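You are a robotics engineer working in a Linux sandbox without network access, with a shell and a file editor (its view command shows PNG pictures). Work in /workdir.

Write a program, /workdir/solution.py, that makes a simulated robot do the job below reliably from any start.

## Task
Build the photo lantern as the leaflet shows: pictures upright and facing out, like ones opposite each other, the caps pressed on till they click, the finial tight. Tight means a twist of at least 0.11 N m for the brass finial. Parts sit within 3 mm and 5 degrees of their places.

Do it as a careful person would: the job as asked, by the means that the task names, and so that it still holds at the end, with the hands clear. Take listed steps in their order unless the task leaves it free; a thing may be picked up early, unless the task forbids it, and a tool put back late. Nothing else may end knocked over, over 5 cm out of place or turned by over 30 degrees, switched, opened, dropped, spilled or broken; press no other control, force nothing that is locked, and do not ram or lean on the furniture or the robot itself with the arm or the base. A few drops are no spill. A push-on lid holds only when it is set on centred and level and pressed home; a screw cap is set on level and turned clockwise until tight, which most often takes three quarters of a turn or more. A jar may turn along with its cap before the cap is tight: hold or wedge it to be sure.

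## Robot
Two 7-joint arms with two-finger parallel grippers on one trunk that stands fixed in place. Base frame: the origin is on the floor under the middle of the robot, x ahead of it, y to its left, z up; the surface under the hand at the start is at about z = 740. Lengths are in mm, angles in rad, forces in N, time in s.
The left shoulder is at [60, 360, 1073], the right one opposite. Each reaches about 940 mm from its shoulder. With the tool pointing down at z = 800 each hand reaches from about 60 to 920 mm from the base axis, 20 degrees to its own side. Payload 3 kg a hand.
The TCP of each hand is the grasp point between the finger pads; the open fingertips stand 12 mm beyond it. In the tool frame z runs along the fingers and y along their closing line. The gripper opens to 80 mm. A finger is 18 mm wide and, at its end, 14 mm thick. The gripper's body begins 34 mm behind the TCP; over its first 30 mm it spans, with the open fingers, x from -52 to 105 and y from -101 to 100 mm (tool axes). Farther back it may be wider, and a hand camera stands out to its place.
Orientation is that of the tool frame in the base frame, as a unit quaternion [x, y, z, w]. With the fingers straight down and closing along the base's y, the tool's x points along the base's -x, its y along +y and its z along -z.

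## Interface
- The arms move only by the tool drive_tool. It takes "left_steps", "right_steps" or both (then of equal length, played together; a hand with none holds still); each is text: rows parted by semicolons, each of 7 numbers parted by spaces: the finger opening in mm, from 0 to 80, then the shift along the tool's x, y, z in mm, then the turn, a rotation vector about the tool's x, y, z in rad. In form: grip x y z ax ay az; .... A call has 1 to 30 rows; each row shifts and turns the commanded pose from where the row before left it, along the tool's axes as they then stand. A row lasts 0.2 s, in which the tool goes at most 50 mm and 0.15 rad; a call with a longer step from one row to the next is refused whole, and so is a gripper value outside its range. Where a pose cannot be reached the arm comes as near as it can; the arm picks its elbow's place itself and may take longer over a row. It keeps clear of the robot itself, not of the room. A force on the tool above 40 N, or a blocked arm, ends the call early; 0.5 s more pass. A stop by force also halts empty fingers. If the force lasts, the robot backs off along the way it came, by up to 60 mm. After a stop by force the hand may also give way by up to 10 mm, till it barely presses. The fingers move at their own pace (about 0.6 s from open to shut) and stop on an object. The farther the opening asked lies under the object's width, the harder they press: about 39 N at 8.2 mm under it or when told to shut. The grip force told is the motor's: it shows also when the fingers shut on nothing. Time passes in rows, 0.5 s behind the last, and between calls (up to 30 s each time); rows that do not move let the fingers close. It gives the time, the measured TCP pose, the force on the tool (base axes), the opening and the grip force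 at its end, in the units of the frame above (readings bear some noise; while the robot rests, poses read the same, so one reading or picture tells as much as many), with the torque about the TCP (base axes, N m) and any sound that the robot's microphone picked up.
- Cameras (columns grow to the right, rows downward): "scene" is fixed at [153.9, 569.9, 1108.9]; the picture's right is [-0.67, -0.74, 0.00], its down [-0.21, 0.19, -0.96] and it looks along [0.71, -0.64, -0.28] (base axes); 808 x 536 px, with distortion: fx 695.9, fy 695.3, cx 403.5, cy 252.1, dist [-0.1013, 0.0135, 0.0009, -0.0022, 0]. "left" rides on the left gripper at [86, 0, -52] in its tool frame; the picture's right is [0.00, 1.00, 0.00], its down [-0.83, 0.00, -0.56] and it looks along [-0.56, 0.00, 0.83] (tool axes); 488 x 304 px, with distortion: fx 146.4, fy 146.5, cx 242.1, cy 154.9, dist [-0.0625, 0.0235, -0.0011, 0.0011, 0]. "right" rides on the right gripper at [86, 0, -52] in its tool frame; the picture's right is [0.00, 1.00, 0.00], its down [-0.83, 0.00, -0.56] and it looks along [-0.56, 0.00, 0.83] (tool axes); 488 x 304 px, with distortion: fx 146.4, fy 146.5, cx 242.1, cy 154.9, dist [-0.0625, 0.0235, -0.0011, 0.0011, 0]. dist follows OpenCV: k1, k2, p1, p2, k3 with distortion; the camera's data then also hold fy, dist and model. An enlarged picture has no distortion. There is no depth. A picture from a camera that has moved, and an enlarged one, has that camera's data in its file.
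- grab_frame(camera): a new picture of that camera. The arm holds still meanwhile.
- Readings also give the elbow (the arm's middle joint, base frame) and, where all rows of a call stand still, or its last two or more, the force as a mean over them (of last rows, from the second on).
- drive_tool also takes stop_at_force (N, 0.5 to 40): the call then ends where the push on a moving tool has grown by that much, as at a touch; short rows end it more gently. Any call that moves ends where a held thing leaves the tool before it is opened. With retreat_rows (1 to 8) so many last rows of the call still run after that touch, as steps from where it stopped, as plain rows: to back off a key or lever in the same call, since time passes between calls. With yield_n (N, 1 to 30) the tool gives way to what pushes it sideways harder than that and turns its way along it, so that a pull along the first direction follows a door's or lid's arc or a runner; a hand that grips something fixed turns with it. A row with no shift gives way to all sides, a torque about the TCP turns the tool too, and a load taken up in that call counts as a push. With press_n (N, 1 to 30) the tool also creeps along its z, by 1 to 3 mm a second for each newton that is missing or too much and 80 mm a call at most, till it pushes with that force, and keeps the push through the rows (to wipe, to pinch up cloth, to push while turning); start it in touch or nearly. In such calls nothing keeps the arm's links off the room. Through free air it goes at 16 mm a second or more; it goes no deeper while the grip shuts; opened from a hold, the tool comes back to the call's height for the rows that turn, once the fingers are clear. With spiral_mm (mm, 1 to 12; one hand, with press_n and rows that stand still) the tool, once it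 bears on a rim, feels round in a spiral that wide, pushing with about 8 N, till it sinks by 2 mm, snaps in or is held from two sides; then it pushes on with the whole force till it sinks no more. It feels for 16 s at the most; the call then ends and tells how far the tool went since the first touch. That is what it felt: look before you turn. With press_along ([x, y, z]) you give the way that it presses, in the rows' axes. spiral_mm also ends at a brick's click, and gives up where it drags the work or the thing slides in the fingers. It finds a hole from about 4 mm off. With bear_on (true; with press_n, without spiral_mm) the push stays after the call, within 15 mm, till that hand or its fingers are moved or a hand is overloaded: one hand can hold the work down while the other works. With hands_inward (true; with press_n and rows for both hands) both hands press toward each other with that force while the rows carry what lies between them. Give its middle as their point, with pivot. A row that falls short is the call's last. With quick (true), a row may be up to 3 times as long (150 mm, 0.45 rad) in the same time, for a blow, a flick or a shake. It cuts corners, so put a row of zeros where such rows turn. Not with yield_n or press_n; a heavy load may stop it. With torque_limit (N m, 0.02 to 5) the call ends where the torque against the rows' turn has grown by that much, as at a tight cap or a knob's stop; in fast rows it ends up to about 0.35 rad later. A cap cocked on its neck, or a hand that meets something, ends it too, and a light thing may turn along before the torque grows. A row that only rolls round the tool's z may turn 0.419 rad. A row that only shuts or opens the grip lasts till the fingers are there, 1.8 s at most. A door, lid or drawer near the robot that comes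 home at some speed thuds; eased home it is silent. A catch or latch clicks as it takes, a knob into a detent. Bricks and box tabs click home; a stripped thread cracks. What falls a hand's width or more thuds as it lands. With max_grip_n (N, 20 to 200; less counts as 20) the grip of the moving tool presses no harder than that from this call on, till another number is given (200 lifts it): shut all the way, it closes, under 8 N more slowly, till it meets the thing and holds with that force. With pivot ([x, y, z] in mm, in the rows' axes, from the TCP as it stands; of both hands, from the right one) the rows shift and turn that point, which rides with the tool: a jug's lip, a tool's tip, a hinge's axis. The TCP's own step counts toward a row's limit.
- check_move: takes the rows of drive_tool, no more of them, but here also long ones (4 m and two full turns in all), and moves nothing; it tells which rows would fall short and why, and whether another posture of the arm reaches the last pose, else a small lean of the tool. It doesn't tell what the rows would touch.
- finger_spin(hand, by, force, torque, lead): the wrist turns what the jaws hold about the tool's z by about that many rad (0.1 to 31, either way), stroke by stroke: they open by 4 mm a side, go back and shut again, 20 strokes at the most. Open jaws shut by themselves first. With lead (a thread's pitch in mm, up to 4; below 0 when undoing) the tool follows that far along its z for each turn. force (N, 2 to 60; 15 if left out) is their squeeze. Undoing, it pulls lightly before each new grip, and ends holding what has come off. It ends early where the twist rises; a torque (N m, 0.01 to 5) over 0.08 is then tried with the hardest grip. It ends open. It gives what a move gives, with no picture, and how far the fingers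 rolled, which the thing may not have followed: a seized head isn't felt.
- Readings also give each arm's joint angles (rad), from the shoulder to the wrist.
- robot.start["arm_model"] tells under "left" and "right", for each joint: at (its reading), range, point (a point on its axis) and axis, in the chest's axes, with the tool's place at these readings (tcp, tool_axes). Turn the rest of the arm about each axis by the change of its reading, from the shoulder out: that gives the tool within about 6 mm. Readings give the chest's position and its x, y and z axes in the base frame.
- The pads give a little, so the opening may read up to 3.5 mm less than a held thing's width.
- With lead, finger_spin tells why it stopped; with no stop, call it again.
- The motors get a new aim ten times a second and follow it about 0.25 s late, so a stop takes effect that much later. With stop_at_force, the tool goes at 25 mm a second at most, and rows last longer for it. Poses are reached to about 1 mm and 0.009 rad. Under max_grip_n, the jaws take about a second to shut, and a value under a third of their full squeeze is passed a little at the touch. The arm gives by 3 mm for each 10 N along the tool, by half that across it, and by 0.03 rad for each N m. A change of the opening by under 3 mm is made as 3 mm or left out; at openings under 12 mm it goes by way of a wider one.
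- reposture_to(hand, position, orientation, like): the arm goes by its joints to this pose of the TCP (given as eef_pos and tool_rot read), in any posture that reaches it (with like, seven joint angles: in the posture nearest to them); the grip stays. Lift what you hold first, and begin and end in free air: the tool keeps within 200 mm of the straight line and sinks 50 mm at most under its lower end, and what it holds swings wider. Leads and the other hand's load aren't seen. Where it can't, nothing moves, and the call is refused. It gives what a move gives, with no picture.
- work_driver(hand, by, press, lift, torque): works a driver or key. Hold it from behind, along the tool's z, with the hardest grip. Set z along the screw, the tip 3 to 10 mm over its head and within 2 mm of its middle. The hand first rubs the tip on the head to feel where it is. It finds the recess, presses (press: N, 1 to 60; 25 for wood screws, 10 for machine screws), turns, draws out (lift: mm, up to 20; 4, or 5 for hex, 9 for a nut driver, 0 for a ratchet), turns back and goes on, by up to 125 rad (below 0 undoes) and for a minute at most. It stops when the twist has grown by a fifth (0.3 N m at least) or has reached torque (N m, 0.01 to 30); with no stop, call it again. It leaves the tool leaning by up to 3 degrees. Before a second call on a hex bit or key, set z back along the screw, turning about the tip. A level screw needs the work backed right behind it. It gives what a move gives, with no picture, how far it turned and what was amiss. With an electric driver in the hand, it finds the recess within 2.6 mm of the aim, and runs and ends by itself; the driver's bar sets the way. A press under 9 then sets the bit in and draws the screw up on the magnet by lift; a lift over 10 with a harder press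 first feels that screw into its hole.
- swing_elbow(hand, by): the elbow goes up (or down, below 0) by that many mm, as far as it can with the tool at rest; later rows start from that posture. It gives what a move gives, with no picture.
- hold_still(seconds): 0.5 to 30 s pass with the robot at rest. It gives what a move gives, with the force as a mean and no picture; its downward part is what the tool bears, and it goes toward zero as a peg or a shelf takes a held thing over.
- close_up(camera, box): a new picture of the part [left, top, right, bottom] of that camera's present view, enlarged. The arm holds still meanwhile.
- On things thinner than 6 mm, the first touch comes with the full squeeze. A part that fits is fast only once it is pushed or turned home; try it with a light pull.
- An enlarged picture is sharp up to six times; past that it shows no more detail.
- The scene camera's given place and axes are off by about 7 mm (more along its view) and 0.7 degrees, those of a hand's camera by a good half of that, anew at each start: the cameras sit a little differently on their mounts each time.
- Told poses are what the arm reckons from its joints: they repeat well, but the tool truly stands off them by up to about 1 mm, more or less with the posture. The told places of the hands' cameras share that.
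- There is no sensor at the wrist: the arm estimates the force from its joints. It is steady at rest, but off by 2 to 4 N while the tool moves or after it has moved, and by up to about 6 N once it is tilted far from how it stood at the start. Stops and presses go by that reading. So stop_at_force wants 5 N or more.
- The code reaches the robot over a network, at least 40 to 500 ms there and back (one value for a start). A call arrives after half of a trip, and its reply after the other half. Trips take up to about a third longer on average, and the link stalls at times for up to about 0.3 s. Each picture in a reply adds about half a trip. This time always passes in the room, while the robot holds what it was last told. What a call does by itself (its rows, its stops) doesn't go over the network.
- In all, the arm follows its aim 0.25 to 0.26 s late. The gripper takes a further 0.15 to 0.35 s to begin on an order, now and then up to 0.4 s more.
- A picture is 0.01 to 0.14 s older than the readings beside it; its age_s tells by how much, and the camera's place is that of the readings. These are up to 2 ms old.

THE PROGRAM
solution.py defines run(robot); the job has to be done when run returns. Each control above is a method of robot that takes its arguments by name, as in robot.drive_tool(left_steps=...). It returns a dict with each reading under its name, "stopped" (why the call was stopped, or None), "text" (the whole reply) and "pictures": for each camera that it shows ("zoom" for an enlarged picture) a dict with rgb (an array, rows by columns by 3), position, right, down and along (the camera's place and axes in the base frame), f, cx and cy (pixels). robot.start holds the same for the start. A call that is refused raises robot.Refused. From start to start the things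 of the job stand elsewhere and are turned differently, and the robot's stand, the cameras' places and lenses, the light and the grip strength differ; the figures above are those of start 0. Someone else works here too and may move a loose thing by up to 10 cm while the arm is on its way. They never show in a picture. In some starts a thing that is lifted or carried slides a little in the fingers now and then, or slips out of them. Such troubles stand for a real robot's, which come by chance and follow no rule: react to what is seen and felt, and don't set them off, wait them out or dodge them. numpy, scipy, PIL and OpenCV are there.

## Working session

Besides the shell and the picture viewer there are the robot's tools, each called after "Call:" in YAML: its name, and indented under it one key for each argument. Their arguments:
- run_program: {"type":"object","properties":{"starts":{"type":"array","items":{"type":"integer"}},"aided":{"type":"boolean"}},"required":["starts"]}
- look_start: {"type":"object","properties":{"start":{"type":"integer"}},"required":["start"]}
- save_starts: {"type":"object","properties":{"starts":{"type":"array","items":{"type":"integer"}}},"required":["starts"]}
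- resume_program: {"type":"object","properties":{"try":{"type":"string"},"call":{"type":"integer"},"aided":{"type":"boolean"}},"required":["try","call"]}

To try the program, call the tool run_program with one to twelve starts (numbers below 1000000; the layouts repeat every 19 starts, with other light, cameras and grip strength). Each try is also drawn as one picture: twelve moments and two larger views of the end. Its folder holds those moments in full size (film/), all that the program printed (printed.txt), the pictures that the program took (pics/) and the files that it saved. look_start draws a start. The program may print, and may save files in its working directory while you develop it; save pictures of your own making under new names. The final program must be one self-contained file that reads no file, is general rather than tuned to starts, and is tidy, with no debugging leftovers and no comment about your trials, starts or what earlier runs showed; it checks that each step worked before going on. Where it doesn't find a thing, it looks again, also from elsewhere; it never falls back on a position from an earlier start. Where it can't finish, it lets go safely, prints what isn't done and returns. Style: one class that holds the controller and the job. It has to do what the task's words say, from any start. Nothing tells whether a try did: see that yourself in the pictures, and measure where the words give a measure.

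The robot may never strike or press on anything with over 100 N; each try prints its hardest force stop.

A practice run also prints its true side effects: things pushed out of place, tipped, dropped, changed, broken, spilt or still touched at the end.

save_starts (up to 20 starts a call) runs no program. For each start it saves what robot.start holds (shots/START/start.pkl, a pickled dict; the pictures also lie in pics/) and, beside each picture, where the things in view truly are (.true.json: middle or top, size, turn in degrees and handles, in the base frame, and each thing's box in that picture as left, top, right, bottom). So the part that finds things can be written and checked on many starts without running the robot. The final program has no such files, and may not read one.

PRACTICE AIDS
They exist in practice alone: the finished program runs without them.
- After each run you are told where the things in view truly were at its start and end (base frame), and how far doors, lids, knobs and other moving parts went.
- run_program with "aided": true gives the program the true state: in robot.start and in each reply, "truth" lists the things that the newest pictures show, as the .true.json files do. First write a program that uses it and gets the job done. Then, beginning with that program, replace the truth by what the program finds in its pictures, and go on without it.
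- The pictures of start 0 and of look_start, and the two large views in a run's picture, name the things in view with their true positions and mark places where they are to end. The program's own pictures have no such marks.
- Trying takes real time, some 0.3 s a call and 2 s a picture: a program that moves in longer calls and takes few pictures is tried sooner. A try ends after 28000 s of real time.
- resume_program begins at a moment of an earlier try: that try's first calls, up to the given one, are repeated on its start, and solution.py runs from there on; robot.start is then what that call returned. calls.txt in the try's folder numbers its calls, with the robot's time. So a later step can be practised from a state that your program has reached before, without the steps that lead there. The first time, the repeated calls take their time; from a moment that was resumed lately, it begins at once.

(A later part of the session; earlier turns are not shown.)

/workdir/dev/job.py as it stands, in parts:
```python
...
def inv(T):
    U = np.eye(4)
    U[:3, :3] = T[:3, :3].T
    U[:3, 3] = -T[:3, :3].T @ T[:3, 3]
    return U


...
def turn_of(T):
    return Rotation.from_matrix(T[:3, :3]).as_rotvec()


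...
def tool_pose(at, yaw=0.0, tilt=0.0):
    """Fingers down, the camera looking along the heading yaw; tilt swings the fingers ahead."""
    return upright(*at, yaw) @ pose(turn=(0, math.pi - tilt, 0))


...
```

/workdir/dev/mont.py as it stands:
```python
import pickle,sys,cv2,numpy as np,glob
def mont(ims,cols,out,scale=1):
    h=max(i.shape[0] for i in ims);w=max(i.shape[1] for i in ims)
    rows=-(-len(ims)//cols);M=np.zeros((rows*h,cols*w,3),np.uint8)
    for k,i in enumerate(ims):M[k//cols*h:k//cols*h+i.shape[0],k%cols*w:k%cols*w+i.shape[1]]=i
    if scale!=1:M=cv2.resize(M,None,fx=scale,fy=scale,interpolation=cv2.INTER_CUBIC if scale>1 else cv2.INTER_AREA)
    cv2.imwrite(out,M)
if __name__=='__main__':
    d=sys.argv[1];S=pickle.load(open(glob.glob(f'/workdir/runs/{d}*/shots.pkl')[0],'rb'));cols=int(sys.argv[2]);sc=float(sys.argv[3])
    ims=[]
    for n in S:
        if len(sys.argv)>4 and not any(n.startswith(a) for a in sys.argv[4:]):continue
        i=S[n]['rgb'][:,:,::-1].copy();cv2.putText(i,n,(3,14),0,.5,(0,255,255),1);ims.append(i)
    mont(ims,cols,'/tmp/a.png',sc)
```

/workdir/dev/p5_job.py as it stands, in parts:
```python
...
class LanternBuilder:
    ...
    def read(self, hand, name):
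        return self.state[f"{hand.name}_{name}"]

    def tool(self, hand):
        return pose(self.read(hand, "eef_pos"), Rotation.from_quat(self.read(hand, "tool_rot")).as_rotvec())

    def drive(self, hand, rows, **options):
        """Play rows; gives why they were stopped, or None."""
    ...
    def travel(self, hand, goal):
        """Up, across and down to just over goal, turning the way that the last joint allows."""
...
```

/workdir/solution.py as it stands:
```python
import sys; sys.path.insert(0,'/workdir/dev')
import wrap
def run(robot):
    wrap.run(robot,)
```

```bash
def hand_shape(''')
open('/workdir/dev/p2_shapes.py','w').write(s)
EOF
cat > build.py <<'EOF'
import sys
src=''.join(open(f'/workdir/dev/{f}.py').read() for f in('p1_geo','p2_shapes','p3_fit','p4_find','p5_job'))
open('/workdir/dev/job.py','w').write(src)
if len(sys.argv)>1 and sys.argv[1]=='final':open('/workdir/solution.py','w').write(src)
else:open('/workdir/solution.py','w').write("import sys; sys.path.insert(0,'/workdir/dev')\nimport wrap\ndef run(robot):\n    wrap.run(robot,%s)\n"%', '.join(sys.argv[1:]))
EOF
cat > wrap.py <<'EOF'
import pickle,time,os,sys,traceback,inspect,importlib.util,glob
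spec=importlib.util.spec_from_file_location('job','/workdir/dev/job.py');job=importlib.util.module_from_spec(spec);spec.loader.exec_module(job)
globals().update({k:v for k,v in vars(job).items() if not k.startswith('__') and k!='run'})
np.set_printoptions(precision=2,suppress=True,linewidth=200)
def draw(view,items,name=''):
    im=view.rgb[:,:,::-1].astype(np.uint8).copy()
    for s,T in items:
        sc=scan_edges(Record(view=view,shape=s.shape,T=T,moves=[],others=s.others),{},.5)
        if sc is None:continue
        for p,t in zip(sc.pixels,sc.outer):cv2.circle(im,tuple(np.rint(p*8).astype(int)),6,(0,255,0) if t else (255,0,255),-1,cv2.LINE_AA,3)
    im=cv2.resize(im,(488,308),interpolation=cv2.INTER_AREA) if im.shape[1]>500 else im
    cv2.putText(im,name,(3,14),0,.5,(0,255,255),1);return im
class Proxy:
    def __init__(s,r,n=0):s._r=r;s.n=n;s.start=r.start;s.Refused=r.Refused;s.f=open('log.txt','a');s.t0=time.time();s.truth=None
    def log(s,*a):print(*a,file=s.f,flush=True)
    def __getattr__(s,name):
        def f(**k):
            r=getattr(s._r,name)(**k);s.n+=1
            if r.get('truth'):s.truth=r['truth']
            if name in('close_up','grab_frame'):return r
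            h=k.get('hand') or ('left' if 'left_steps' in k else 'right' if 'right_steps' in k else None)
            who='<'.join(x.function for x in inspect.stack(0)[1:7] if x.function not in('call','drive','go','run','build','f'))
            o={a:b for a,b in k.items() if not a.endswith('_steps') and a not in('hand','press_along')}
            if h and h+'_eef_pos' in r:
                s.log(f"#{s.n} t{r['t']} {h[0]} {who} n{k.get(h+'_steps','').count(';')+1} {o or ''} p{r[h+'_eef_pos']} F{r[h+'_wrist_force']} M{r[h+'_ft_torque']} w{r[h+'_width']}/{r[h+'_grip_force']} q4,7={r[h+'_joint angles'][3]},{r[h+'_joint angles'][6]}",r['stopped'] or '',{a:b for a,b in r.items() if not a.startswith(('left_','right_','chest','left j','right j')) and a not in('t','text','stopped','pictures','truth')} or '')
                if name!='drive_tool' or r['stopped'] or 'press_n' in k:s.log('    TEXT',' | '.join(l for l in r['text'].split('\n') if not l.startswith(('left_','right_','chest','t:','truth'))))
            elif name!='hold_still':s.log(f'#{s.n} {name} {who}',r['text'][:600])
            return r
        return f
class Dev(job.LanternBuilder):
    nfit=0
    def log(s,*a):s.robot.log(*a)
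    def judge(s,sightings,values):
        sup=super().judge(sightings,values);st=[x.function for x in inspect.stack(0)[1:4]]
        if 'find' in st:return sup
        s.nfit+=1;V={}
        for x in sightings:V.setdefault(id(x.view),[]).append(x)
        ims=[draw(L[0].view,[(x,moved(x,values)) for x in L],f'{s.nfit} {st[0]}<{st[1]} '+' '.join(f'{x.share:.2f}' for x in L)) for L in list(V.values())[:6]]
        os.makedirs('fits',exist_ok=True);cv2.imwrite(f'fits/{s.nfit:04d}.jpg',np.hstack([cv2.resize(i,(488,308)) for i in ims]),[1,88])
        s.log(f'  fit{s.nfit} {st[0]}<{st[1]} {sup:.2f}',' '.join(f'{x.view.camera[0]}{x.share:.2f}/{x.count}' for x in sightings[:15]),' '.join(f'{k}={v*[1,1,1,1e3,1e3,1e3]}' for k,v in values.items() if v.any()))
        return sup
    def take_stock(s,*a,**k):
        r=super().take_stock(*a,**k)
        s.log('STOCK',' '.join(f"{t.kind}({t.T[0,3]:.0f},{t.T[1,3]:.0f},{t.T[2,3]:.0f},{yaw_of(t.T)/DEG:.0f}|{getattr(t,'merit',0):.2f})" for t in s.things if t.kind not in('rail','board')));return r
    def choose(s,kind):
        t0=time.time();p=super().choose(kind);h=p.hand;T=p.thing.T@p.take
        s.log(f'PLAN {kind} {h.name} cost {p.cost:.1f} from {p.thing.T[:3,3]} seat {p.seat[:3,3]} tilt {math.asin(-p.grip[2,0])/DEG:.0f} spot {p.grip[:3,3]} yaw {s.twist(h,T)[0]/DEG:.0f}>{s.twist(h,p.put)[0]/DEG:.0f} stretch {s.stretch(h,T):.0f} {s.stretch(h,p.put):.0f} lean {math.asin(T[2,1])/DEG:.0f} ({time.time()-t0:.1f}s)');return p
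    def out_of_line(s,plan):
        r=super().out_of_line(plan);s.log(f'  line {r[0]:.2f} {r[1]*1e3:.1f}');return r
    def lower(s,plan):
        r=super().lower(plan);s.log(f'  lowered {r:.2f}',s.out_of_line(plan));return r
    def install(s,kind):
        d={k:v for k,v in vars(s).items() if k!='robot'};d['state']={k:v for k,v in s.state.items() if k!='pictures'}
        pickle.dump(d,open(f'state{s.robot.n}.pkl','wb'));s.log(f'==== {kind} call {s.robot.n} real {time.time()-s.robot.t0:.0f}')
        return super().install(kind)
def run(robot,resume=None,n=0,fn=None):
    if resume:
        b=Dev.__new__(Dev);vars(b).update(pickle.load(open(glob.glob(f'/workdir/runs/{resume}*/state{n}.pkl')[0],'rb')));b.robot=Proxy(robot,n)
    else:b=Dev(Proxy(robot))
    try:
        if fn:
            g=dict(globals());exec(open(fn).read(),g);g['main'](b)
        else:b.build()
    except Exception:
        b.log(traceback.format_exc());print(traceback.format_exc()[-500:])
    b.log('END real',time.time()-b.robot.t0)
EOF
python3 build.py && python3 -c "import sys;sys.path.insert(0,'.');import wrap;print({k:len(v) for k,v in wrap.SKINS.items()})"
```

```text
{'base': 2620, 'light': 312, 'tube': 676, 'post': 436, 'pane': 808, 'frame': 1152, 'cap': 120, 'roof': 836, 'finial': 192, 'rail': 322, 'board': 180, 'leaflet': 1782, 'dog': 808, 'hills': 808}
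```

Call:
run_program:
  starts: [0]
  aided: true

```text
start 0: the program ran to its end; ended at 142 s after 185 calls; force stops 0; side effects: ln candle is still touched; picture: runs/008_start0/film.png
truly, at the start (base frame, mm): lantern base middle [760.0, 23.0, 804.0], turned -94.0 degrees; battery tea light middle [678.0, 147.0, 760.0], turned -170.0 degrees; diffuser tube middle [638.0, 288.0, 775.0], turned -160.0 degrees; top frame middle [718.0, -317.0, 752.0], turned -74.0 degrees; lantern roof middle [755.0, -146.0, 766.0], turned -112.0 degrees; corner post middle [868.0, -92.0, 798.0], turned -87.0 degrees; dog picture pane middle [747.0, 311.0, 791.0], turned -89.0 degrees; corner post middle [871.0, -148.0, 798.0], turned -87.0 degrees; hills picture pane middle [749.0, 199.0, 791.0], turned -89.0 degrees; corner post middle [873.0, -204.0, 798.0], turned -87.0 degrees; dog picture pane middle [839.0, 200.0, 791.0], turned -89.0 degrees; corner post middle [876.0, -260.0, 798.0], turned -87.0 degrees; hills picture pane middle [837.0, 312.0, 791.0], turned -89.0 degrees; push cap middle [650.0, 65.0, 747.0], turned 170.0 degrees; push cap middle [603.0, 85.0, 747.0], turned 170.0 degrees; push cap middle [641.0, -40.0, 747.0], turned 147.0 degrees
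truly, at the end (base frame, mm): lantern base middle [760.0, 23.0, 804.0], turned -94.0 degrees; battery tea light middle [760.0, 22.0, 785.0], turned 110.0 degrees; diffuser tube middle [638.0, 288.0, 775.0], turned -160.0 degrees; top frame middle [718.0, -317.0, 752.0], turned -74.0 degrees; lantern roof middle [755.0, -146.0, 766.0], turned -112.0 degrees; corner post middle [868.0, -92.0, 798.0], turned -87.0 degrees; dog picture pane middle [747.0, 311.0, 791.0], turned -89.0 degrees; corner post middle [871.0, -148.0, 798.0], turned -87.0 degrees; hills picture pane middle [749.0, 199.0, 791.0], turned -89.0 degrees; corner post middle [873.0, -204.0, 798.0], turned -87.0 degrees; dog picture pane middle [839.0, 200.0, 791.0], turned -89.0 degrees; corner post middle [876.0, -260.0, 798.0], turned -87.0 degrees; hills picture pane middle [837.0, 312.0, 791.0], turned -89.0 degrees; push cap middle [650.0, 65.0, 747.0], turned 170.0 degrees; push cap middle [603.0, 85.0, 747.0], turned 170.0 degrees; push cap middle [641.0, -40.0, 747.0], turned 147.0 degrees
Traceback (most recent call last):
  File "/workdir/dev/wrap.py", line 63, in run
    else:b.build()
         ~~~~~~~^^
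  File "/workdir/dev/job.py", line 1236, in build
    self.install(kind)
    ~~~~~~~~~~~~^^^^^^
  File "/workdir/dev/wrap.py", line 55, in install
    return super().install(kind)
           ~~~~~~~~~~~~~~~^^^^^^
  File "/workdir/dev/job.py", line 1221, in install
    raise Setback(f"the {kind} does not go in")
RuntimeError: the light does not go in
```

```bash
cd /workdir/runs/008_start0; cut -c1-330 log.txt; tail -3 calls.txt
```

```text
#1 t1.2 l travel<get_ready n3  p[620.2, 190.0, 1030.9] F[-0.3, -0.3, 1.1] M[-0.45, 0.22, 0.14] w80.1/0.0 q4,7=2.152,0.38  
#2 t2.2 r travel<get_ready n2  p[619.7, -189.8, 1029.9] F[-0.7, -1.1, 0.9] M[0.05, -0.2, 0.04] w80.1/0.1 q4,7=2.15,0.38  
#3 t3.6 l set_grip<calibrate_on_fingers<get_ready n2  p[620.2, 190.9, 1030.0] F[-0.2, 1.2, 0.2] M[-0.39, -0.06, 0.07] w40.0/0.0 q4,7=2.157,0.38  
#7 t6.2 l set_grip<calibrate_on_fingers<get_ready n2  p[620.2, 190.9, 1030.0] F[-0.1, 1.2, 0.2] M[-0.39, -0.03, 0.08] w80.1/0.0 q4,7=2.157,0.38  
  fit1 calibrate_on_fingers<get_ready 1.00 l1.00/24 l1.00/24 l1.00/24 l1.00/23 mount=[-2.03  0.55 -9.57 -0.36  0.72 -2.96]
#11 t9.1 r set_grip<calibrate_on_fingers<get_ready n2  p[619.8, -189.9, 1029.4] F[0.2, -0.6, 1.4] M[0.11, -0.02, 0.1] w40.0/0.1 q4,7=2.159,0.377  
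#15 t11.8 r set_grip<calibrate_on_fingers<get_ready n2  p[619.8, -190.0, 1029.3] F[0.2, -0.7, 1.3] M[0.12, -0.03, 0.1] w80.1/0.1 q4,7=2.159,0.377  
  fit2 calibrate_on_fingers<get_ready 1.00 r1.00/27 r1.00/27 r1.00/27 r1.00/27 mount=[ 0.03 -4.41  4.31  1.26 -1.64 -1.23]
#19 t14.0 l travel<survey<find_base n1  p[620.1, 189.4, 1030.3] F[0.6, 1.6, 0.2] M[-0.36, 0.19, 0.03] w80.1/0.1 q4,7=2.155,0.372  
#26 t15.9 r travel<survey<find_base n1  p[619.8, -189.7, 1030.7] F[0.5, -0.5, 1.6] M[0.08, 0.01, 0.06] w80.1/0.0 q4,7=2.157,0.377  
STOCK base(758,22,740,-4|1.86) leaflet(1004,86,740,8|0.00) frame(718,-316,748,16|1.73) roof(755,-145,740,-22|1.48) tube(638,288,740,0|1.53) light(676,147,740,-0|1.22) dog(747,310,748,0|1.74) dog(834,199,748,0|1.46) hills(749,198,748,1|1.74) hills(832,311,748,-1|1.49) post(870,-203,752,-0|2.18) post(867,-147,752,5|2.13) post(872,
#33 t24.2 l travel<park<calibrate_on_base n7  p[468.9, 330.2, 1239.2] F[-0.4, -0.3, -1.0] M[0.01, 0.08, 0.08] w80.1/0.1 q4,7=2.115,0.08  
#34 t26.0 r travel<calibrate_on_base<get_ready n6  p[657.3, 21.8, 965.2] F[0.0, 1.0, 0.4] M[-0.08, -0.07, 0.01] w80.1/0.0 q4,7=1.841,1.059  
  fit3 locate<calibrate_on_base 0.99 r0.99/98 r0.99/162 thing=[ 1.26  1.05  0.25  0.   -0.    3.19]
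#38 t29.7 r travel<calibrate_on_base<get_ready n8  p[689.5, 43.5, 965.2] F[-0.3, -1.0, 0.0] M[0.09, -0.15, 0.04] w80.1/0.0 q4,7=1.265,1.569  
  fit4 locate<calibrate_on_base 0.99 r0.98/65 r1.00/134 thing=[-0.03  0.08 -0.24  0.   -0.    0.39]
#42 t33.2 r travel<calibrate_on_base<get_ready n7  p[720.7, -7.4, 965.8] F[-0.1, -1.4, 0.1] M[0.04, -0.04, -0.01] w80.1/0.0 q4,7=1.222,0.564  
  fit5 locate<calibrate_on_base 0.99 r0.98/104 r1.00/180 thing=[-0.01 -0.01  0.    0.    0.    0.19]
#46 t37.5 r travel<calibrate_on_base<get_ready n11  p[729.0, -46.8, 965.3] F[-0.6, 0.0, -0.2] M[-0.01, -0.06, 0.09] w80.1/0.1 q4,7=1.367,-0.923  
  fit6 locate<calibrate_on_base 0.99 r0.97/112 r1.00/181 thing=[-0.18 -0.04  0.04  0.    0.   -0.37]
  fit7 calibrate_on_base<get_ready 0.99 r0.98/112 r1.00/180 mount=[ 0.11 -4.37  4.3   1.64 -2.74 -2.11] base=[-0.07 -0.2  -0.16  0.   -0.   -0.53] 0=[ 0.01  0.06 -0.11 -0.16  0.11  0.15] 1=[ 0.07 -0.08  0.23 -0.39 -0.18 -0.11] 2=[-0.03  0.08 -0.01 -0.32 -0.04 -0.09] 3=[-0.05 -0.05 -0.11 -0.33  0.27  0.1 ]
#50 t42.6 r travel<park<calibrate_on_base n11  p[470.2, -328.8, 1121.2] F[-1.0, -0.6, 0.7] M[0.18, 0.0, 0.13] w80.1/0.1 q4,7=2.398,-0.052  
#51 t46.1 l travel<calibrate_on_base<get_ready n11  p[657.9, 24.4, 962.8] F[-0.4, 1.7, -0.9] M[-0.34, -0.11, 0.05] w80.1/0.0 q4,7=1.941,1.073  
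  fit8 locate<calibrate_on_base 1.00 l1.00/101 l0.99/159 thing=[-0.21 -1.02 -0.32  0.    0.   -4.95]
#55 t49.8 l travel<calibrate_on_base<get_ready n8  p[688.7, 2.0, 965.4] F[-0.6, 0.0, 0.5] M[-0.16, 0.16, -0.08] w80.1/0.0 q4,7=1.431,1.573  
  fit9 locate<calibrate_on_base 0.98 l0.94/70 l1.00/145 thing=[ 0.31 -0.07  0.11  0.   -0.   -0.65]
#59 t53.3 l travel<calibrate_on_base<get_ready n7  p[719.9, 52.6, 964.3] F[-0.7, -0.8, -0.4] M[-0.25, -0.13, 0.25] w80.1/0.0 q4,7=1.37,0.553  
  fit10 locate<calibrate_on_base 0.99 l0.98/107 l1.00/176 thing=[ 0.41 -0.06  0.22 -0.   -0.   -0.59]
#63 t57.5 l travel<calibrate_on_base<get_ready n11  p[729.4, 92.4, 965.5] F[1.7, -0.8, 0.3] M[-0.31, 0.29, -0.06] w80.1/0.0 q4,7=1.454,-0.935  
  fit11 locate<calibrate_on_base 1.00 l0.99/109 l1.00/180 thing=[-0.38  0.28 -0.03 -0.    0.   -0.97]
  fit12 calibrate_on_base<get_ready 1.00 l1.00/109 l1.00/180 mount=[-2.47  0.54 -9.54 -0.51  3.92 -4.86] base=[0.2  0.31 0.07 0.   0.   3.27] 0=[ 0.07  0.02  0.09 -0.24 -0.27 -0.11] 1=[ 0.09  0.05  0.01 -0.19  0.03  0.03] 2=[-0.24  0.   -0.14  0.01  0.25 -0.01] 3=[ 0.08 -0.08  0.03 -0.11 -0.39  0.09]
#67 t63.2 l travel<park<get_ready n11  p[471.1, 328.8, 1241.1] F[-0.9, 2.3, -1.2] M[-0.42, 0.04, -0.05] w80.1/0.1 q4,7=2.089,-0.119  
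  fit13 calibrate_scene<get_ready 0.98 s0.98/132 mount=[  3.73  -5.57  -4.24   5.05 -11.6   11.33]
==== light call 68 real 64
PLAN light left cost 5.6 from [676.25 146.9  740.03] seat [ 0.  0. 24.] tilt 5 spot [ 0.    0.   21.24] yaw -15>-94 stretch 558 687 lean -0 (0.7s)
#69 t67.8 l travel<take<install n11  p[676.6, 148.1, 898.2] F[-0.4, -0.7, -0.6] M[-0.06, -0.16, 0.13] w52.1/0.2 q4,7=1.871,0.37  
  fit14 locate<follow 0.58 l0.58/52 thing=[ 0.75  0.02  0.01 -0.   -0.   -0.  ]
#71 t70.0 l take<install<install n4  p[677.0, 146.4, 806.8] F[-0.1, 0.5, -1.3] M[-0.22, 0.02, 0.2] w52.1/0.0 q4,7=1.841,0.44  
  fit15 locate<follow 0.77 l0.77/87 thing=[ 0.33  0.05  0.06 -0.   -0.    0.  ]
#73 t71.0 l settle<take<install n1  p[677.1, 146.8, 807.6] F[-0.4, 1.9, -1.1] M[-0.31, -0.03, 0.12] w52.1/0.0 q4,7=1.84,0.421  
#74 t71.7 l settle<take<install n1  p[676.9, 146.1, 808.7] F[-2.0, 0.7, 0.2] M[-0.13, -0.12, 0.1] w52.1/0.0 q4,7=1.843,0.438  
#75 t72.5 l settle<take<install n1  p[678.2, 147.8, 807.5] F[-1.1, 0.1, -0.3] M[-0.07, -0.06, 0.13] w52.1/0.0 q4,7=1.836,0.419  
#76 t73.3 l settle<take<install n1  p[676.6, 146.9, 807.6] F[-1.3, 0.0, 0.3] M[0.09, -0.15, 0.06] w52.1/0.0 q4,7=1.852,0.44  
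#77 t75.7 l take<install<install n2 {'stop_at_force': 9} p[677.0, 146.4, 761.5] F[0.3, -0.2, 0.0] M[-0.15, 0.09, 0.34] w52.1/0.0 q4,7=1.803,0.454  
  fit16 locate<follow 0.57 l0.57/77 thing=[-0.43 -0.08  0.08 -0.   -0.    0.  ]
#79 t76.6 l settle<take<install n1  p[677.8, 147.4, 761.7] F[-2.0, 0.3, -1.2] M[-0.31, -0.23, 0.2] w52.1/0.0 q4,7=1.803,0.452  
#80 t77.4 l settle<take<install n1  p[675.9, 147.0, 761.7] F[-1.0, -1.3, -0.4] M[-0.05, -0.09, 0.27] w52.1/0.1 q4,7=1.81,0.463  
#81 t78.3 l settle<take<install n1  p[677.3, 147.0, 761.3] F[-1.3, -1.3, -1.4] M[-0.22, -0.15, 0.1] w52.1/0.0 q4,7=1.801,0.452  
#82 t79.1 l settle<take<install n1  p[677.1, 146.8, 761.1] F[-0.9, -1.1, -1.7] M[-0.24, -0.14, 0.1] w52.1/0.0 q4,7=1.805,0.463  
#83 t81.0 l set_grip<take<install<install n2 {'max_grip_n': 200} p[677.1, 146.8, 761.2] F[-0.8, -1.1, -1.7] M[-0.24, -0.14, 0.1] w36.1/39.1 q4,7=1.805,0.463  
#84 t82.5 l take<install<install n4  p[676.6, 146.5, 781.8] F[1.2, 0.2, -0.1] M[-0.18, 0.23, -0.04] w36.1/38.3 q4,7=1.822,0.464  
#85 t83.7 l take<install<install n3  p[677.0, 147.2, 805.9] F[-1.2, -0.7, -1.2] M[-0.15, -0.05, -0.07] w36.1/39.1 q4,7=1.84,0.445  
#86 t86.9 l travel<line_up<install n13  p[759.0, 22.3, 908.1] F[-0.4, -1.7, 0.1] M[-0.17, 0.1, 0.06] w36.1/39.0 q4,7=1.084,-0.967  
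  fit17 watch_load<line_up 0.88 l0.68/63 l1.00/23 l0.90/31 s0.44/73 s0.46/26 l0.91/53 l1.00/100 l1.00/97 s1.00/109 s0.97/164 base=[ 0.21  0.51  0.37  0.02 -0.01 -2.5 ] load=[  0.26  -0.01  -1.55  -0.97 -64.72   0.07] scene=[-0.45 -0.39 -0.31 -0.47 -0.02  2.6 ]
#92 t89.8 l line_up<install<install n6  p[759.5, 22.5, 797.6] F[0.2, 0.2, 0.5] M[-0.21, -0.04, 0.01] w36.1/38.8 q4,7=1.018,-0.965  
#93 t90.6 l settle<line_up<install n1  p[759.1, 21.9, 794.6] F[0.2, 0.8, -0.4] M[-0.22, 0.07, 0.14] w36.1/39.5 q4,7=1.002,-0.958  
#94 t91.3 l settle<line_up<install n1  p[760.2, 23.3, 794.8] F[0.0, 1.4, 0.2] M[-0.34, 0.15, 0.16] w36.1/38.7 q4,7=0.997,-0.963  
#95 t92.1 l settle<line_up<install n1  p[759.5, 22.5, 795.9] F[-0.3, 1.2, -1.1] M[-0.17, 0.16, 0.13] w36.1/38.9 q4,7=1.0,-0.96  
  fit18 watch_load<line_up 0.87 l0.67/61 l0.64/28 l0.79/63 s0.56/54 s0.55/33 l0.94/71 l1.00/73 l0.95/62 s1.00/171 s0.93/121 base=[-0.21 -0.43  0.03 -0.26  0.2   2.63] load=[ 0.01  0.02 -0.09  1.93  0.38 -0.13] scene=[-0.9   0.48 -0.03 -0.03 -0.2   0.25]
  line 0.37 2.6
#101 t95.9 l lower<lower<install n10 {'stop_at_force': 7} p[760.2, 22.1, 786.0] F[-3.1, 2.6, 4.1] M[-0.38, 0.11, 0.28] w36.1/38.6 q4,7=0.979,-0.962  
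  line 0.59 10.6
  lowered 2.13 (0.5949159227554217, 0.01059928800019168)
#102 t97.3 l travel<line_up<install n4  p[759.3, 20.8, 901.5] F[-0.6, 1.3, 0.4] M[-0.27, 0.03, 0.07] w36.1/38.8 q4,7=1.033,-0.949  
  fit19 watch_load<line_up 0.87 l0.68/63 l1.00/23 l0.84/38 s0.42/78 s0.34/29 l0.91/55 l1.00/100 l1.00/100 s0.98/133 s0.97/164 base=[-0.18 -0.01 -0.43  0.38  0.07  0.48] load=[-0.44  0.01  0.57 -3.05  6.31  0.11] scene=[-0.02  0.01  0.04 -0.45 -0.24 -0.06]
#108 t100.3 l line_up<install<install n6  p[759.1, 22.7, 797.5] F[-1.3, -0.9, 0.2] M[-0.06, -0.13, -0.04] w36.1/38.9 q4,7=1.009,-0.96  
#109 t101.1 l settle<line_up<install n1  p[759.0, 23.1, 794.3] F[-0.6, -0.1, -1.1] M[0.02, -0.08, 0.04] w36.1/38.6 q4,7=1.0,-0.965  
#110 t101.8 l settle<line_up<install n1  p[759.5, 22.4, 795.3] F[-0.2, 0.7, -1.6] M[-0.08, 0.06, 0.13] w36.1/39.0 q4,7=1.012,-0.963  
#111 t102.6 l settle<line_up<install n1  p[759.6, 22.4, 795.3] F[-0.5, -0.8, -0.8] M[0.13, -0.04, 0.08] w36.1/39.0 q4,7=1.0,-0.951  
#112 t103.4 l settle<line_up<install n1  p[759.0, 23.1, 795.5] F[-2.5, -0.5, -0.6] M[0.08, -0.21, 0.07] w36.1/39.0 q4,7=1.005,-0.965  
  fit20 watch_load<line_up 0.86 l0.63/63 l0.71/28 l0.85/62 s0.49/53 s0.56/32 l0.93/70 l1.00/73 l0.94/65 s0.99/170 s0.92/121 base=[ 0.28 -0.09  0.33 -0.33  0.14 -0.57] load=[ 0.53 -0.04 -0.66  2.41 -9.36 -0.31] scene=[-1.    0.56  0.07 -0.08 -0.34  0.34]
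  line 1.20 11.5
#118 t105.3 l settle<line_up<install n1  p[759.6, 21.5, 795.5] F[-1.0, -0.5, -0.6] M[0.07, -0.06, 0.11] w36.1/38.9 q4,7=1.0,-0.956  
#119 t106.1 l settle<line_up<install n1  p[759.7, 22.4, 794.8] F[-0.3, -0.7, -0.5] M[0.11, -0.02, 0.19] w36.1/38.6 q4,7=1.002,-0.948  
#120 t106.9 l settle<line_up<install n1  p[759.7, 22.4, 794.9] F[-0.3, -0.7, -0.5] M[0.11, -0.04, 0.18] w36.1/38.5 q4,7=1.002,-0.948  
#121 t107.6 l settle<line_up<install n1  p[758.9, 21.5, 795.1] F[0.6, -0.8, -1.9] M[0.12, 0.22, 0.2] w36.1/38.7 q4,7=1.0,-0.96  
  fit21 watch_load<line_up 0.87 l0.67/61 l0.64/28 l0.79/63 s0.57/53 s0.62/32 l0.94/68 l0.99/71 l0.94/63 s0.99/172 s0.92/120 base=[-0.21 -0.16  0.1  -0.19 -0.09  0.27] load=[-0.    0.03  0.02 -1.94 -0.19 -0.1 ] scene=[-0.7   0.66 -0.1   0.02 -0.31  0.09]
  line 0.69 6.3
#127 t109.6 l settle<line_up<install n1  p[759.7, 22.4, 794.8] F[-1.8, -1.1, -1.8] M[0.08, -0.03, 0.2] w36.1/38.7 q4,7=1.002,-0.956  
#128 t110.4 l settle<line_up<install n1  p[759.0, 21.4, 794.9] F[-2.5, -0.6, -2.3] M[0.03, -0.03, 0.24] w36.1/38.7 q4,7=1.005,-0.955  
#129 t111.2 l settle<line_up<install n1  p[759.9, 22.0, 795.1] F[-1.5, 0.0, -1.1] M[-0.14, -0.01, 0.19] w36.1/38.9 q4,7=0.998,-0.955  
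#130 t111.9 l settle<line_up<install n1  p[759.0, 21.4, 795.2] F[0.0, 1.1, -2.0] M[-0.16, -0.03, 0.25] w36.1/39.1 q4,7=0.988,-0.958  
  fit22 watch_load<line_up 0.86 l0.69/61 l0.71/28 l0.79/62 s0.51/53 s0.44/32 l0.93/67 l1.00/70 l0.92/61 s1.00/171 s0.94/120 base=[ 0.1   0.23 -0.26 -0.12 -0.17  0.1 ] load=[ 0.29 -0.03 -0.34 -0.26 -6.39 -0.12] scene=[-0.5   0.28 -0.03  0.17 -0.29  0.09]
  line 0.63 4.1
#136 t114.0 l settle<line_up<install n1  p[759.7, 22.0, 794.6] F[-0.8, 0.8, -0.2] M[-0.24, -0.07, 0.31] w36.1/38.9 q4,7=0.984,-0.962  
  fit23 watch_load<line_up 0.85 l0.63/62 l0.64/28 l0.80/65 s0.55/55 s0.62/32 l0.95/65 l0.99/71 l0.89/64 s1.00/168 s0.90/120 base=[-0.07 -0.3   0.1  -0.04  0.13  0.04] load=[-0.35  0.01  0.42  0.43 10.43 -0.15] scene=[-0.68  0.73  0.04  0.13 -0.32  0.01]
  line 0.43 10.5
#142 t118.1 l lower<lower<install n9 {'stop_at_force': 7} p[760.0, 21.9, 786.2] F[-1.5, 0.8, -0.7] M[-0.28, -0.04, 0.38] w36.1/38.7 q4,7=0.988,-0.96 stopped in row 9 (left hand): the force on the tool changed by as much as was asked; the commanded pose now lies on the row's line, as far along as the tool got {'stopped in row 9 (
    TEXT left joints allow a turn about the tool's z of: [2.793, -3.316] | stopped in row 9 (left hand): the force on the tool changed by as much as was asked; the commanded pose now lies on the row's line, as far along as the tool got
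  line 0.71 8.1
  lowered 2.50 (0.7054335581206763, 0.00805967357999623)
#143 t119.6 l travel<line_up<install n4  p[759.8, 23.5, 907.0] F[0.3, -0.9, -0.7] M[-0.13, 0.08, 0.03] w36.1/39.3 q4,7=1.04,-0.97  
  fit24 watch_load<line_up 0.87 l0.66/61 l1.00/24 l0.76/38 s0.50/78 s0.61/28 l0.80/51 l1.00/101 l0.99/97 s0.99/110 s0.97/164 base=[ 0.3   0.63  0.37  0.14 -0.17 -0.51] load=[-0.32 -0.01  0.36  0.78  1.1  -0.09] scene=[-0.53 -0.19 -0.52  0.   -0.18  0.59]
#149 t122.6 l line_up<install<install n6  p[759.3, 22.8, 797.0] F[1.3, 0.9, -0.6] M[-0.44, 0.23, 0.05] w36.1/38.6 q4,7=1.012,-0.974  
#150 t123.3 l settle<line_up<install n1  p[759.0, 22.3, 795.0] F[0.8, 0.7, -1.6] M[-0.26, 0.21, 0.25] w36.1/38.7 q4,7=1.011,-0.965  
#151 t124.1 l settle<line_up<install n1  p[760.4, 22.5, 795.6] F[0.0, 0.7, -1.6] M[-0.25, 0.07, 0.25] w36.1/38.7 q4,7=0.995,-0.976  
#152 t124.9 l settle<line_up<install n1  p[759.7, 23.0, 796.1] F[-0.8, 0.0, -1.5] M[-0.27, 0.03, 0.21] w36.1/38.7 q4,7=1.005,-0.972  
  fit25 watch_load<line_up 0.86 l0.67/63 l0.61/28 l0.80/64 s0.57/56 s0.66/32 l0.94/71 l0.97/73 l0.94/62 s1.00/173 s0.91/121 base=[-0.06 -0.36 -0.27 -0.07  0.2   0.14] load=[ 0.26  0.   -0.3  -0.72 -3.98 -0.08] scene=[-0.71  0.36 -0.21  0.13 -0.34  0.43]
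  line 0.76 5.6
#158 t126.9 l settle<line_up<install n1  p[759.5, 21.7, 794.4] F[-0.7, 0.4, -1.4] M[-0.16, 0.16, 0.03] w36.1/38.7 q4,7=1.005,-0.974  
#159 t127.7 l settle<line_up<install n1  p[759.8, 22.1, 796.1] F[-2.0, 0.2, -2.6] M[-0.19, -0.1, -0.06] w36.1/38.7 q4,7=1.009,-0.965  
#160 t128.4 l settle<line_up<install n1  p[759.6, 22.3, 794.8] F[-1.5, 0.0, -1.8] M[-0.17, -0.03, -0.04] w36.1/39.3 q4,7=1.007,-0.967  
#161 t129.2 l settle<line_up<install n1  p[759.9, 22.5, 795.1] F[-2.7, 0.4, 0.1] M[-0.17, -0.03, -0.02] w36.1/38.8 q4,7=0.984,-0.984  
  fit26 watch_load<line_up 0.86 l0.71/62 l0.68/28 l0.81/64 s0.53/55 s0.55/33 l0.96/70 l0.99/70 l0.93/60 s1.00/170 s0.91/120 base=[-0.05 -0.16 -0.21 -0.07  0.01  0.25] load=[ 0.05  0.02 -0.07  0.71  2.58 -0.16] scene=[-0.86  0.62  0.16  0.13 -0.35  0.16]
  line 0.59 10.3
#167 t131.4 l settle<line_up<install n1  p[759.1, 21.9, 794.9] F[-0.8, -0.7, 0.6] M[0.08, 0.04, 0.05] w36.1/38.7 q4,7=1.005,-0.96  
#168 t132.2 l settle<line_up<install n1  p[759.7, 22.5, 794.8] F[-0.2, -1.4, 1.2] M[0.18, -0.02, 0.08] w36.1/38.7 q4,7=1.002,-0.953  
#169 t133.0 l settle<line_up<install n1  p[759.9, 21.0, 794.6] F[0.1, -0.4, 0.0] M[0.1, 0.15, 0.08] w36.1/39.0 q4,7=0.995,-0.953  
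#170 t133.8 l settle<line_up<install n1  p[759.6, 22.9, 795.9] F[-0.8, 0.0, 1.6] M[-0.16, -0.04, 0.15] w36.1/38.7 q4,7=0.998,-0.96  
  fit27 watch_load<line_up 0.87 l0.68/62 l0.61/28 l0.80/64 s0.58/57 s0.56/32 l0.93/71 l0.99/73 l0.97/62 s1.00/171 s0.94/121 base=[-0.18  0.35  0.26 -0.02 -0.01  0.24] load=[-0.01 -0.02  0.03 -1.35 -2.17 -0.05] scene=[-0.5   0.19 -0.24  0.18 -0.36 -0.  ]
  line 0.49 8.0
#176 t135.7 l settle<line_up<install n1  p[759.1, 21.8, 794.7] F[0.6, 1.1, 0.5] M[-0.28, 0.23, 0.1] w36.1/38.5 q4,7=1.005,-0.96  
#177 t136.5 l settle<line_up<install n1  p[759.7, 22.7, 795.6] F[0.5, 0.1, -1.0] M[-0.27, 0.09, 0.12] w36.1/39.0 q4,7=0.998,-0.962  
#178 t137.3 l settle<line_up<install n1  p[759.1, 21.5, 794.9] F[-0.4, 0.1, -2.1] M[-0.19, 0.13, 0.09] w36.1/38.6 q4,7=1.005,-0.953  
#179 t138.1 l settle<line_up<install n1  p[759.8, 22.4, 795.0] F[-0.3, 0.2, -1.2] M[-0.23, 0.06, 0.05] w36.1/38.9 q4,7=0.998,-0.96  
  fit28 watch_load<line_up 0.86 l0.69/61 l0.71/28 l0.80/65 s0.54/54 s0.52/31 l0.94/68 l0.97/73 l0.95/61 s1.00/169 s0.91/120 base=[ 0.17 -0.27 -0.21 -0.01  0.01 -0.24] load=[ 0.13 -0.01 -0.15 -0.85 -0.43 -0.17] scene=[-0.86  0.55  0.11  0.15 -0.33  0.13]
  line 0.44 4.7
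#185 t141.8 l lower<lower<install n9 {'stop_at_force': 7} p[760.0, 22.3, 786.1] F[-0.2, 0.5, 0.1] M[-0.38, 0.18, 0.27] w36.1/38.7 q4,7=0.986,-0.963 stopped in row 9 (left hand): the force on the tool changed by as much as was asked; the commanded pose now lies on the row's line, as far along as the tool got {'stopped in row 9 (l
    TEXT left joints allow a turn about the tool's z of: [2.793, -3.316] | stopped in row 9 (left hand): the force on the tool changed by as much as was asked; the commanded pose now lies on the row's line, as far along as the tool got
  line 0.52 3.0
  lowered 2.59 (0.5221081465542383, 0.003004224967658448)
Traceback (most recent call last):
  File "/workdir/dev/wrap.py", line 63, in run
    else:b.build()
         ~~~~~~~^^
  File "/workdir/dev/job.py", line 1236, in build
    self.install(kind)
    ~~~~~~~~~~~~^^^^^^
  File "/workdir/dev/wrap.py", line 55, in install
    return super().install(kind)
           ~~~~~~~~~~~~~~~^^^^^^
  File "/workdir/dev/job.py", line 1221, in install
    raise Setback(f"the {kind} does not go in")
RuntimeError: the light does not go in

END real 191.282630443573
183 138.5 s close_up
184 138.6 s close_up
185 141.8 s drive_tool
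```

```bash
cd /workdir/dev; cat > fits.py <<'EOF'
import sys,glob,cv2,numpy as np
d=glob.glob(f'/workdir/runs/{sys.argv[1]}*')[0];ims=[]
for a in sys.argv[2:]:
    n,_,sel=a.partition(':');im=cv2.imread(f'{d}/fits/{int(n):04d}.jpg');T=[im[:,i:i+488] for i in range(0,im.shape[1],488)]
    ims+=[T[int(c)] for c in sel] if sel else T
from mont import mont
mont(ims,min(3,len(ims)),'/tmp/a.png',1)
EOF
python3 fits.py 008 14 15 16 17 18:023
```

```text
(no output)
```

View /tmp/a.png

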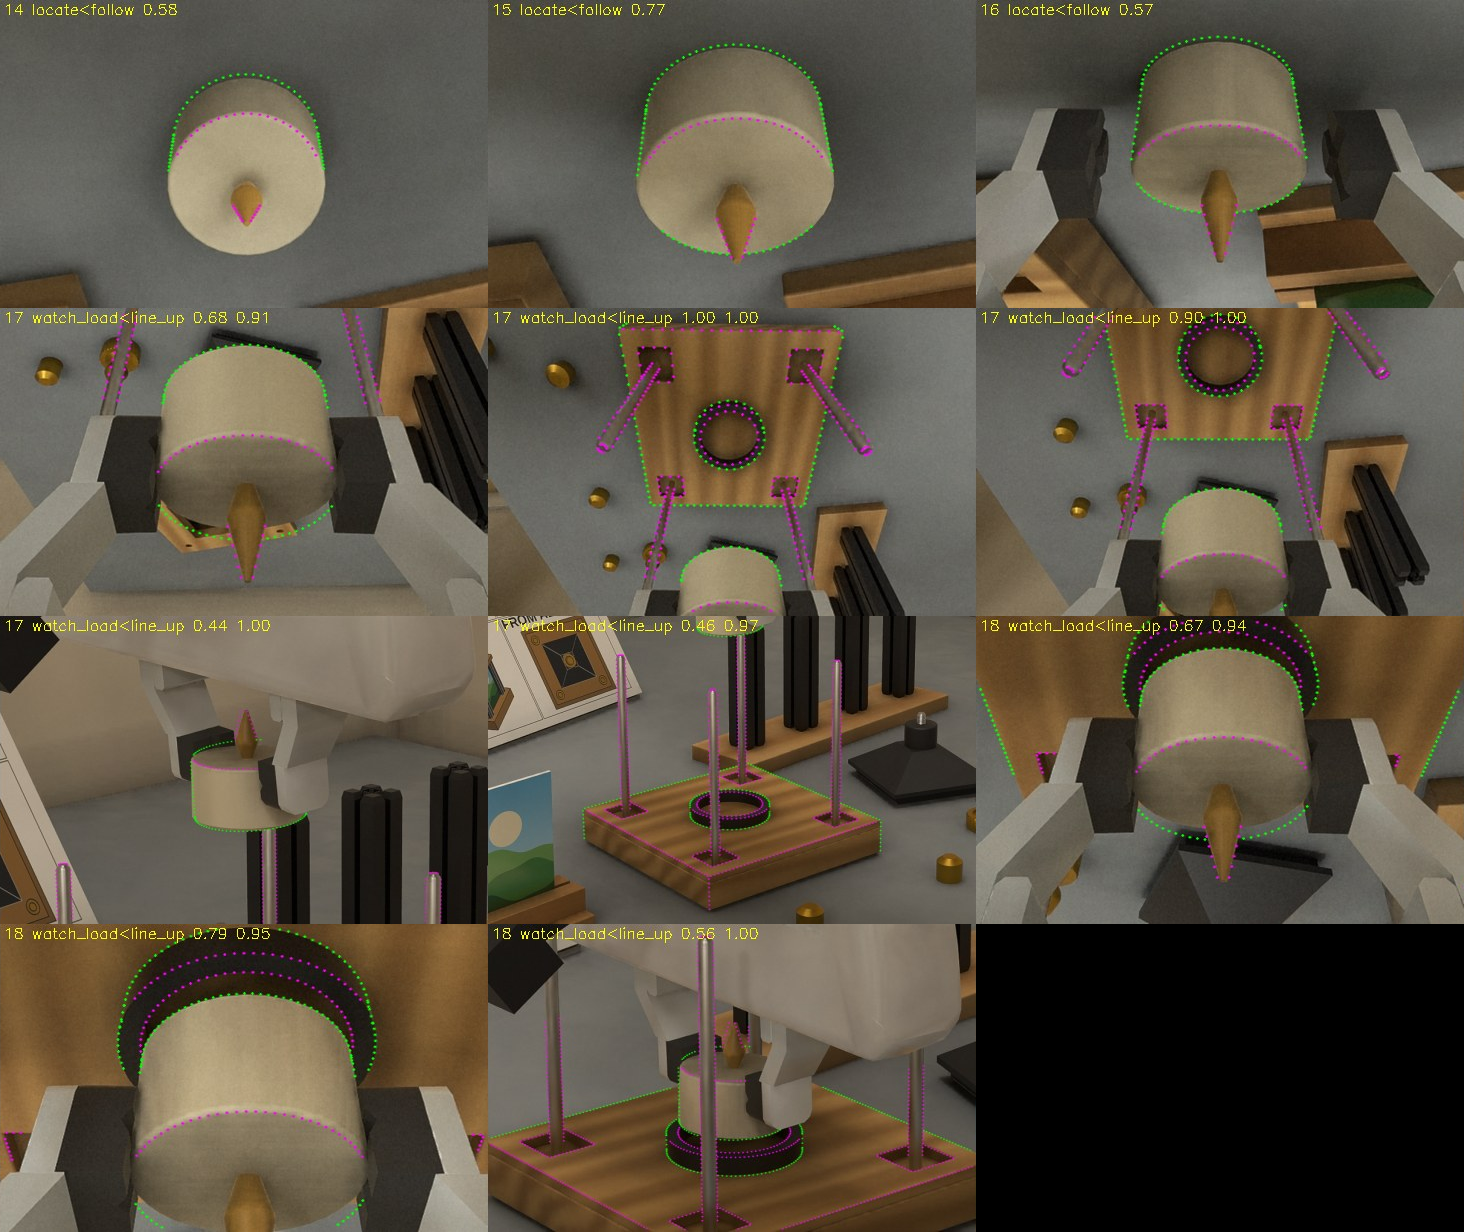

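```bash
cd /workdir/dev; cat > /tmp/x1.py <<'EOF'
def main(b):
    h=b.hands[1];b.travel(h,tool_pose((730,0,960),.3,.1));C=None;rec=[]
    def step(d,n=1,w=(0,0,0),name=''):
        T=b.tool(h);b.drive(h,[(*(np.array(d)/n@T[:3,:3]),*(np.array(w)/n@T[:3,:3]))]*n);U=b.tool(h)
        rec.append((name,d,w,U[:3,3],turn_of(U@inv(T0)),b.read(h,'joint angles')))
    T0=b.tool(h)
    for i in range(3):step((0,0,0))
    for ax in(1,0):
        for s in(1,-1):
            for i in range(7):step(np.eye(3)[ax]*.3*s)
    for i in range(6):step((0,0,-3),2)
    for i in range(5):step((0,.3,-3),2)
    for i in range(5):step((0,-.3,-3),2)
    for i in range(4):step((.3,0,-3),2)
    for i in range(4):step((-.3,0,-3),2)
    for i in range(3):step((0,0,0),3)
    for i in range(3):step((0,0,20),2);step((0,0,-20),4)
    pickle.dump((T0,rec),open('rec.pkl','wb'))
EOF
python3 build.py "'008',68,'/tmp/x1.py'"; cat ../solution.py
```

```text
import sys; sys.path.insert(0,'/workdir/dev')
import wrap
def run(robot):
    wrap.run(robot,'008',68,'/tmp/x1.py')
```

Call:
resume_program:
  try: "008_start0"
  call: 68

```text
start 0: the program ran to its end; ended at 124 s after 65 calls; force stops 0; side effects: none; picture: runs/009_start0/film.png
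truly, at the start (base frame, mm): lantern base middle [760.0, 23.0, 804.0], turned -94.0 degrees; battery tea light middle [678.0, 147.0, 760.0], turned -170.0 degrees; diffuser tube middle [638.0, 288.0, 775.0], turned -160.0 degrees; top frame middle [718.0, -317.0, 752.0], turned -74.0 degrees; lantern roof middle [755.0, -146.0, 766.0], turned -112.0 degrees; corner post middle [868.0, -92.0, 798.0], turned -87.0 degrees; dog picture pane middle [747.0, 311.0, 791.0], turned -89.0 degrees; corner post middle [871.0, -148.0, 798.0], turned -87.0 degrees; hills picture pane middle [749.0, 199.0, 791.0], turned -89.0 degrees; corner post middle [873.0, -204.0, 798.0], turned -87.0 degrees; dog picture pane middle [839.0, 200.0, 791.0], turned -89.0 degrees; corner post middle [876.0, -260.0, 798.0], turned -87.0 degrees; hills picture pane middle [837.0, 312.0, 791.0], turned -89.0 degrees; push cap middle [650.0, 65.0, 747.0], turned 170.0 degrees; push cap middle [603.0, 85.0, 747.0], turned 170.0 degrees; push cap middle [641.0, -40.0, 747.0], turned 147.0 degrees
truly, at the end (base frame, mm): lantern base middle [760.0, 23.0, 804.0], turned -94.0 degrees; battery tea light middle [678.0, 147.0, 760.0], turned -170.0 degrees; diffuser tube middle [638.0, 288.0, 775.0], turned -160.0 degrees; top frame middle [718.0, -317.0, 752.0], turned -74.0 degrees; lantern roof middle [755.0, -146.0, 766.0], turned -112.0 degrees; corner post middle [868.0, -92.0, 798.0], turned -87.0 degrees; dog picture pane middle [747.0, 311.0, 791.0], turned -89.0 degrees; corner post middle [871.0, -148.0, 798.0], turned -87.0 degrees; hills picture pane middle [749.0, 199.0, 791.0], turned -89.0 degrees; corner post middle [873.0, -204.0, 798.0], turned -87.0 degrees; dog picture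 pane middle [839.0, 200.0, 791.0], turned -89.0 degrees; corner post middle [876.0, -260.0, 798.0], turned -87.0 degrees; hills picture pane middle [837.0, 312.0, 791.0], turned -89.0 degrees; push cap middle [650.0, 65.0, 747.0], turned 170.0 degrees; push cap middle [603.0, 85.0, 747.0], turned 170.0 degrees; push cap middle [641.0, -40.0, 747.0], turned 147.0 degrees
```

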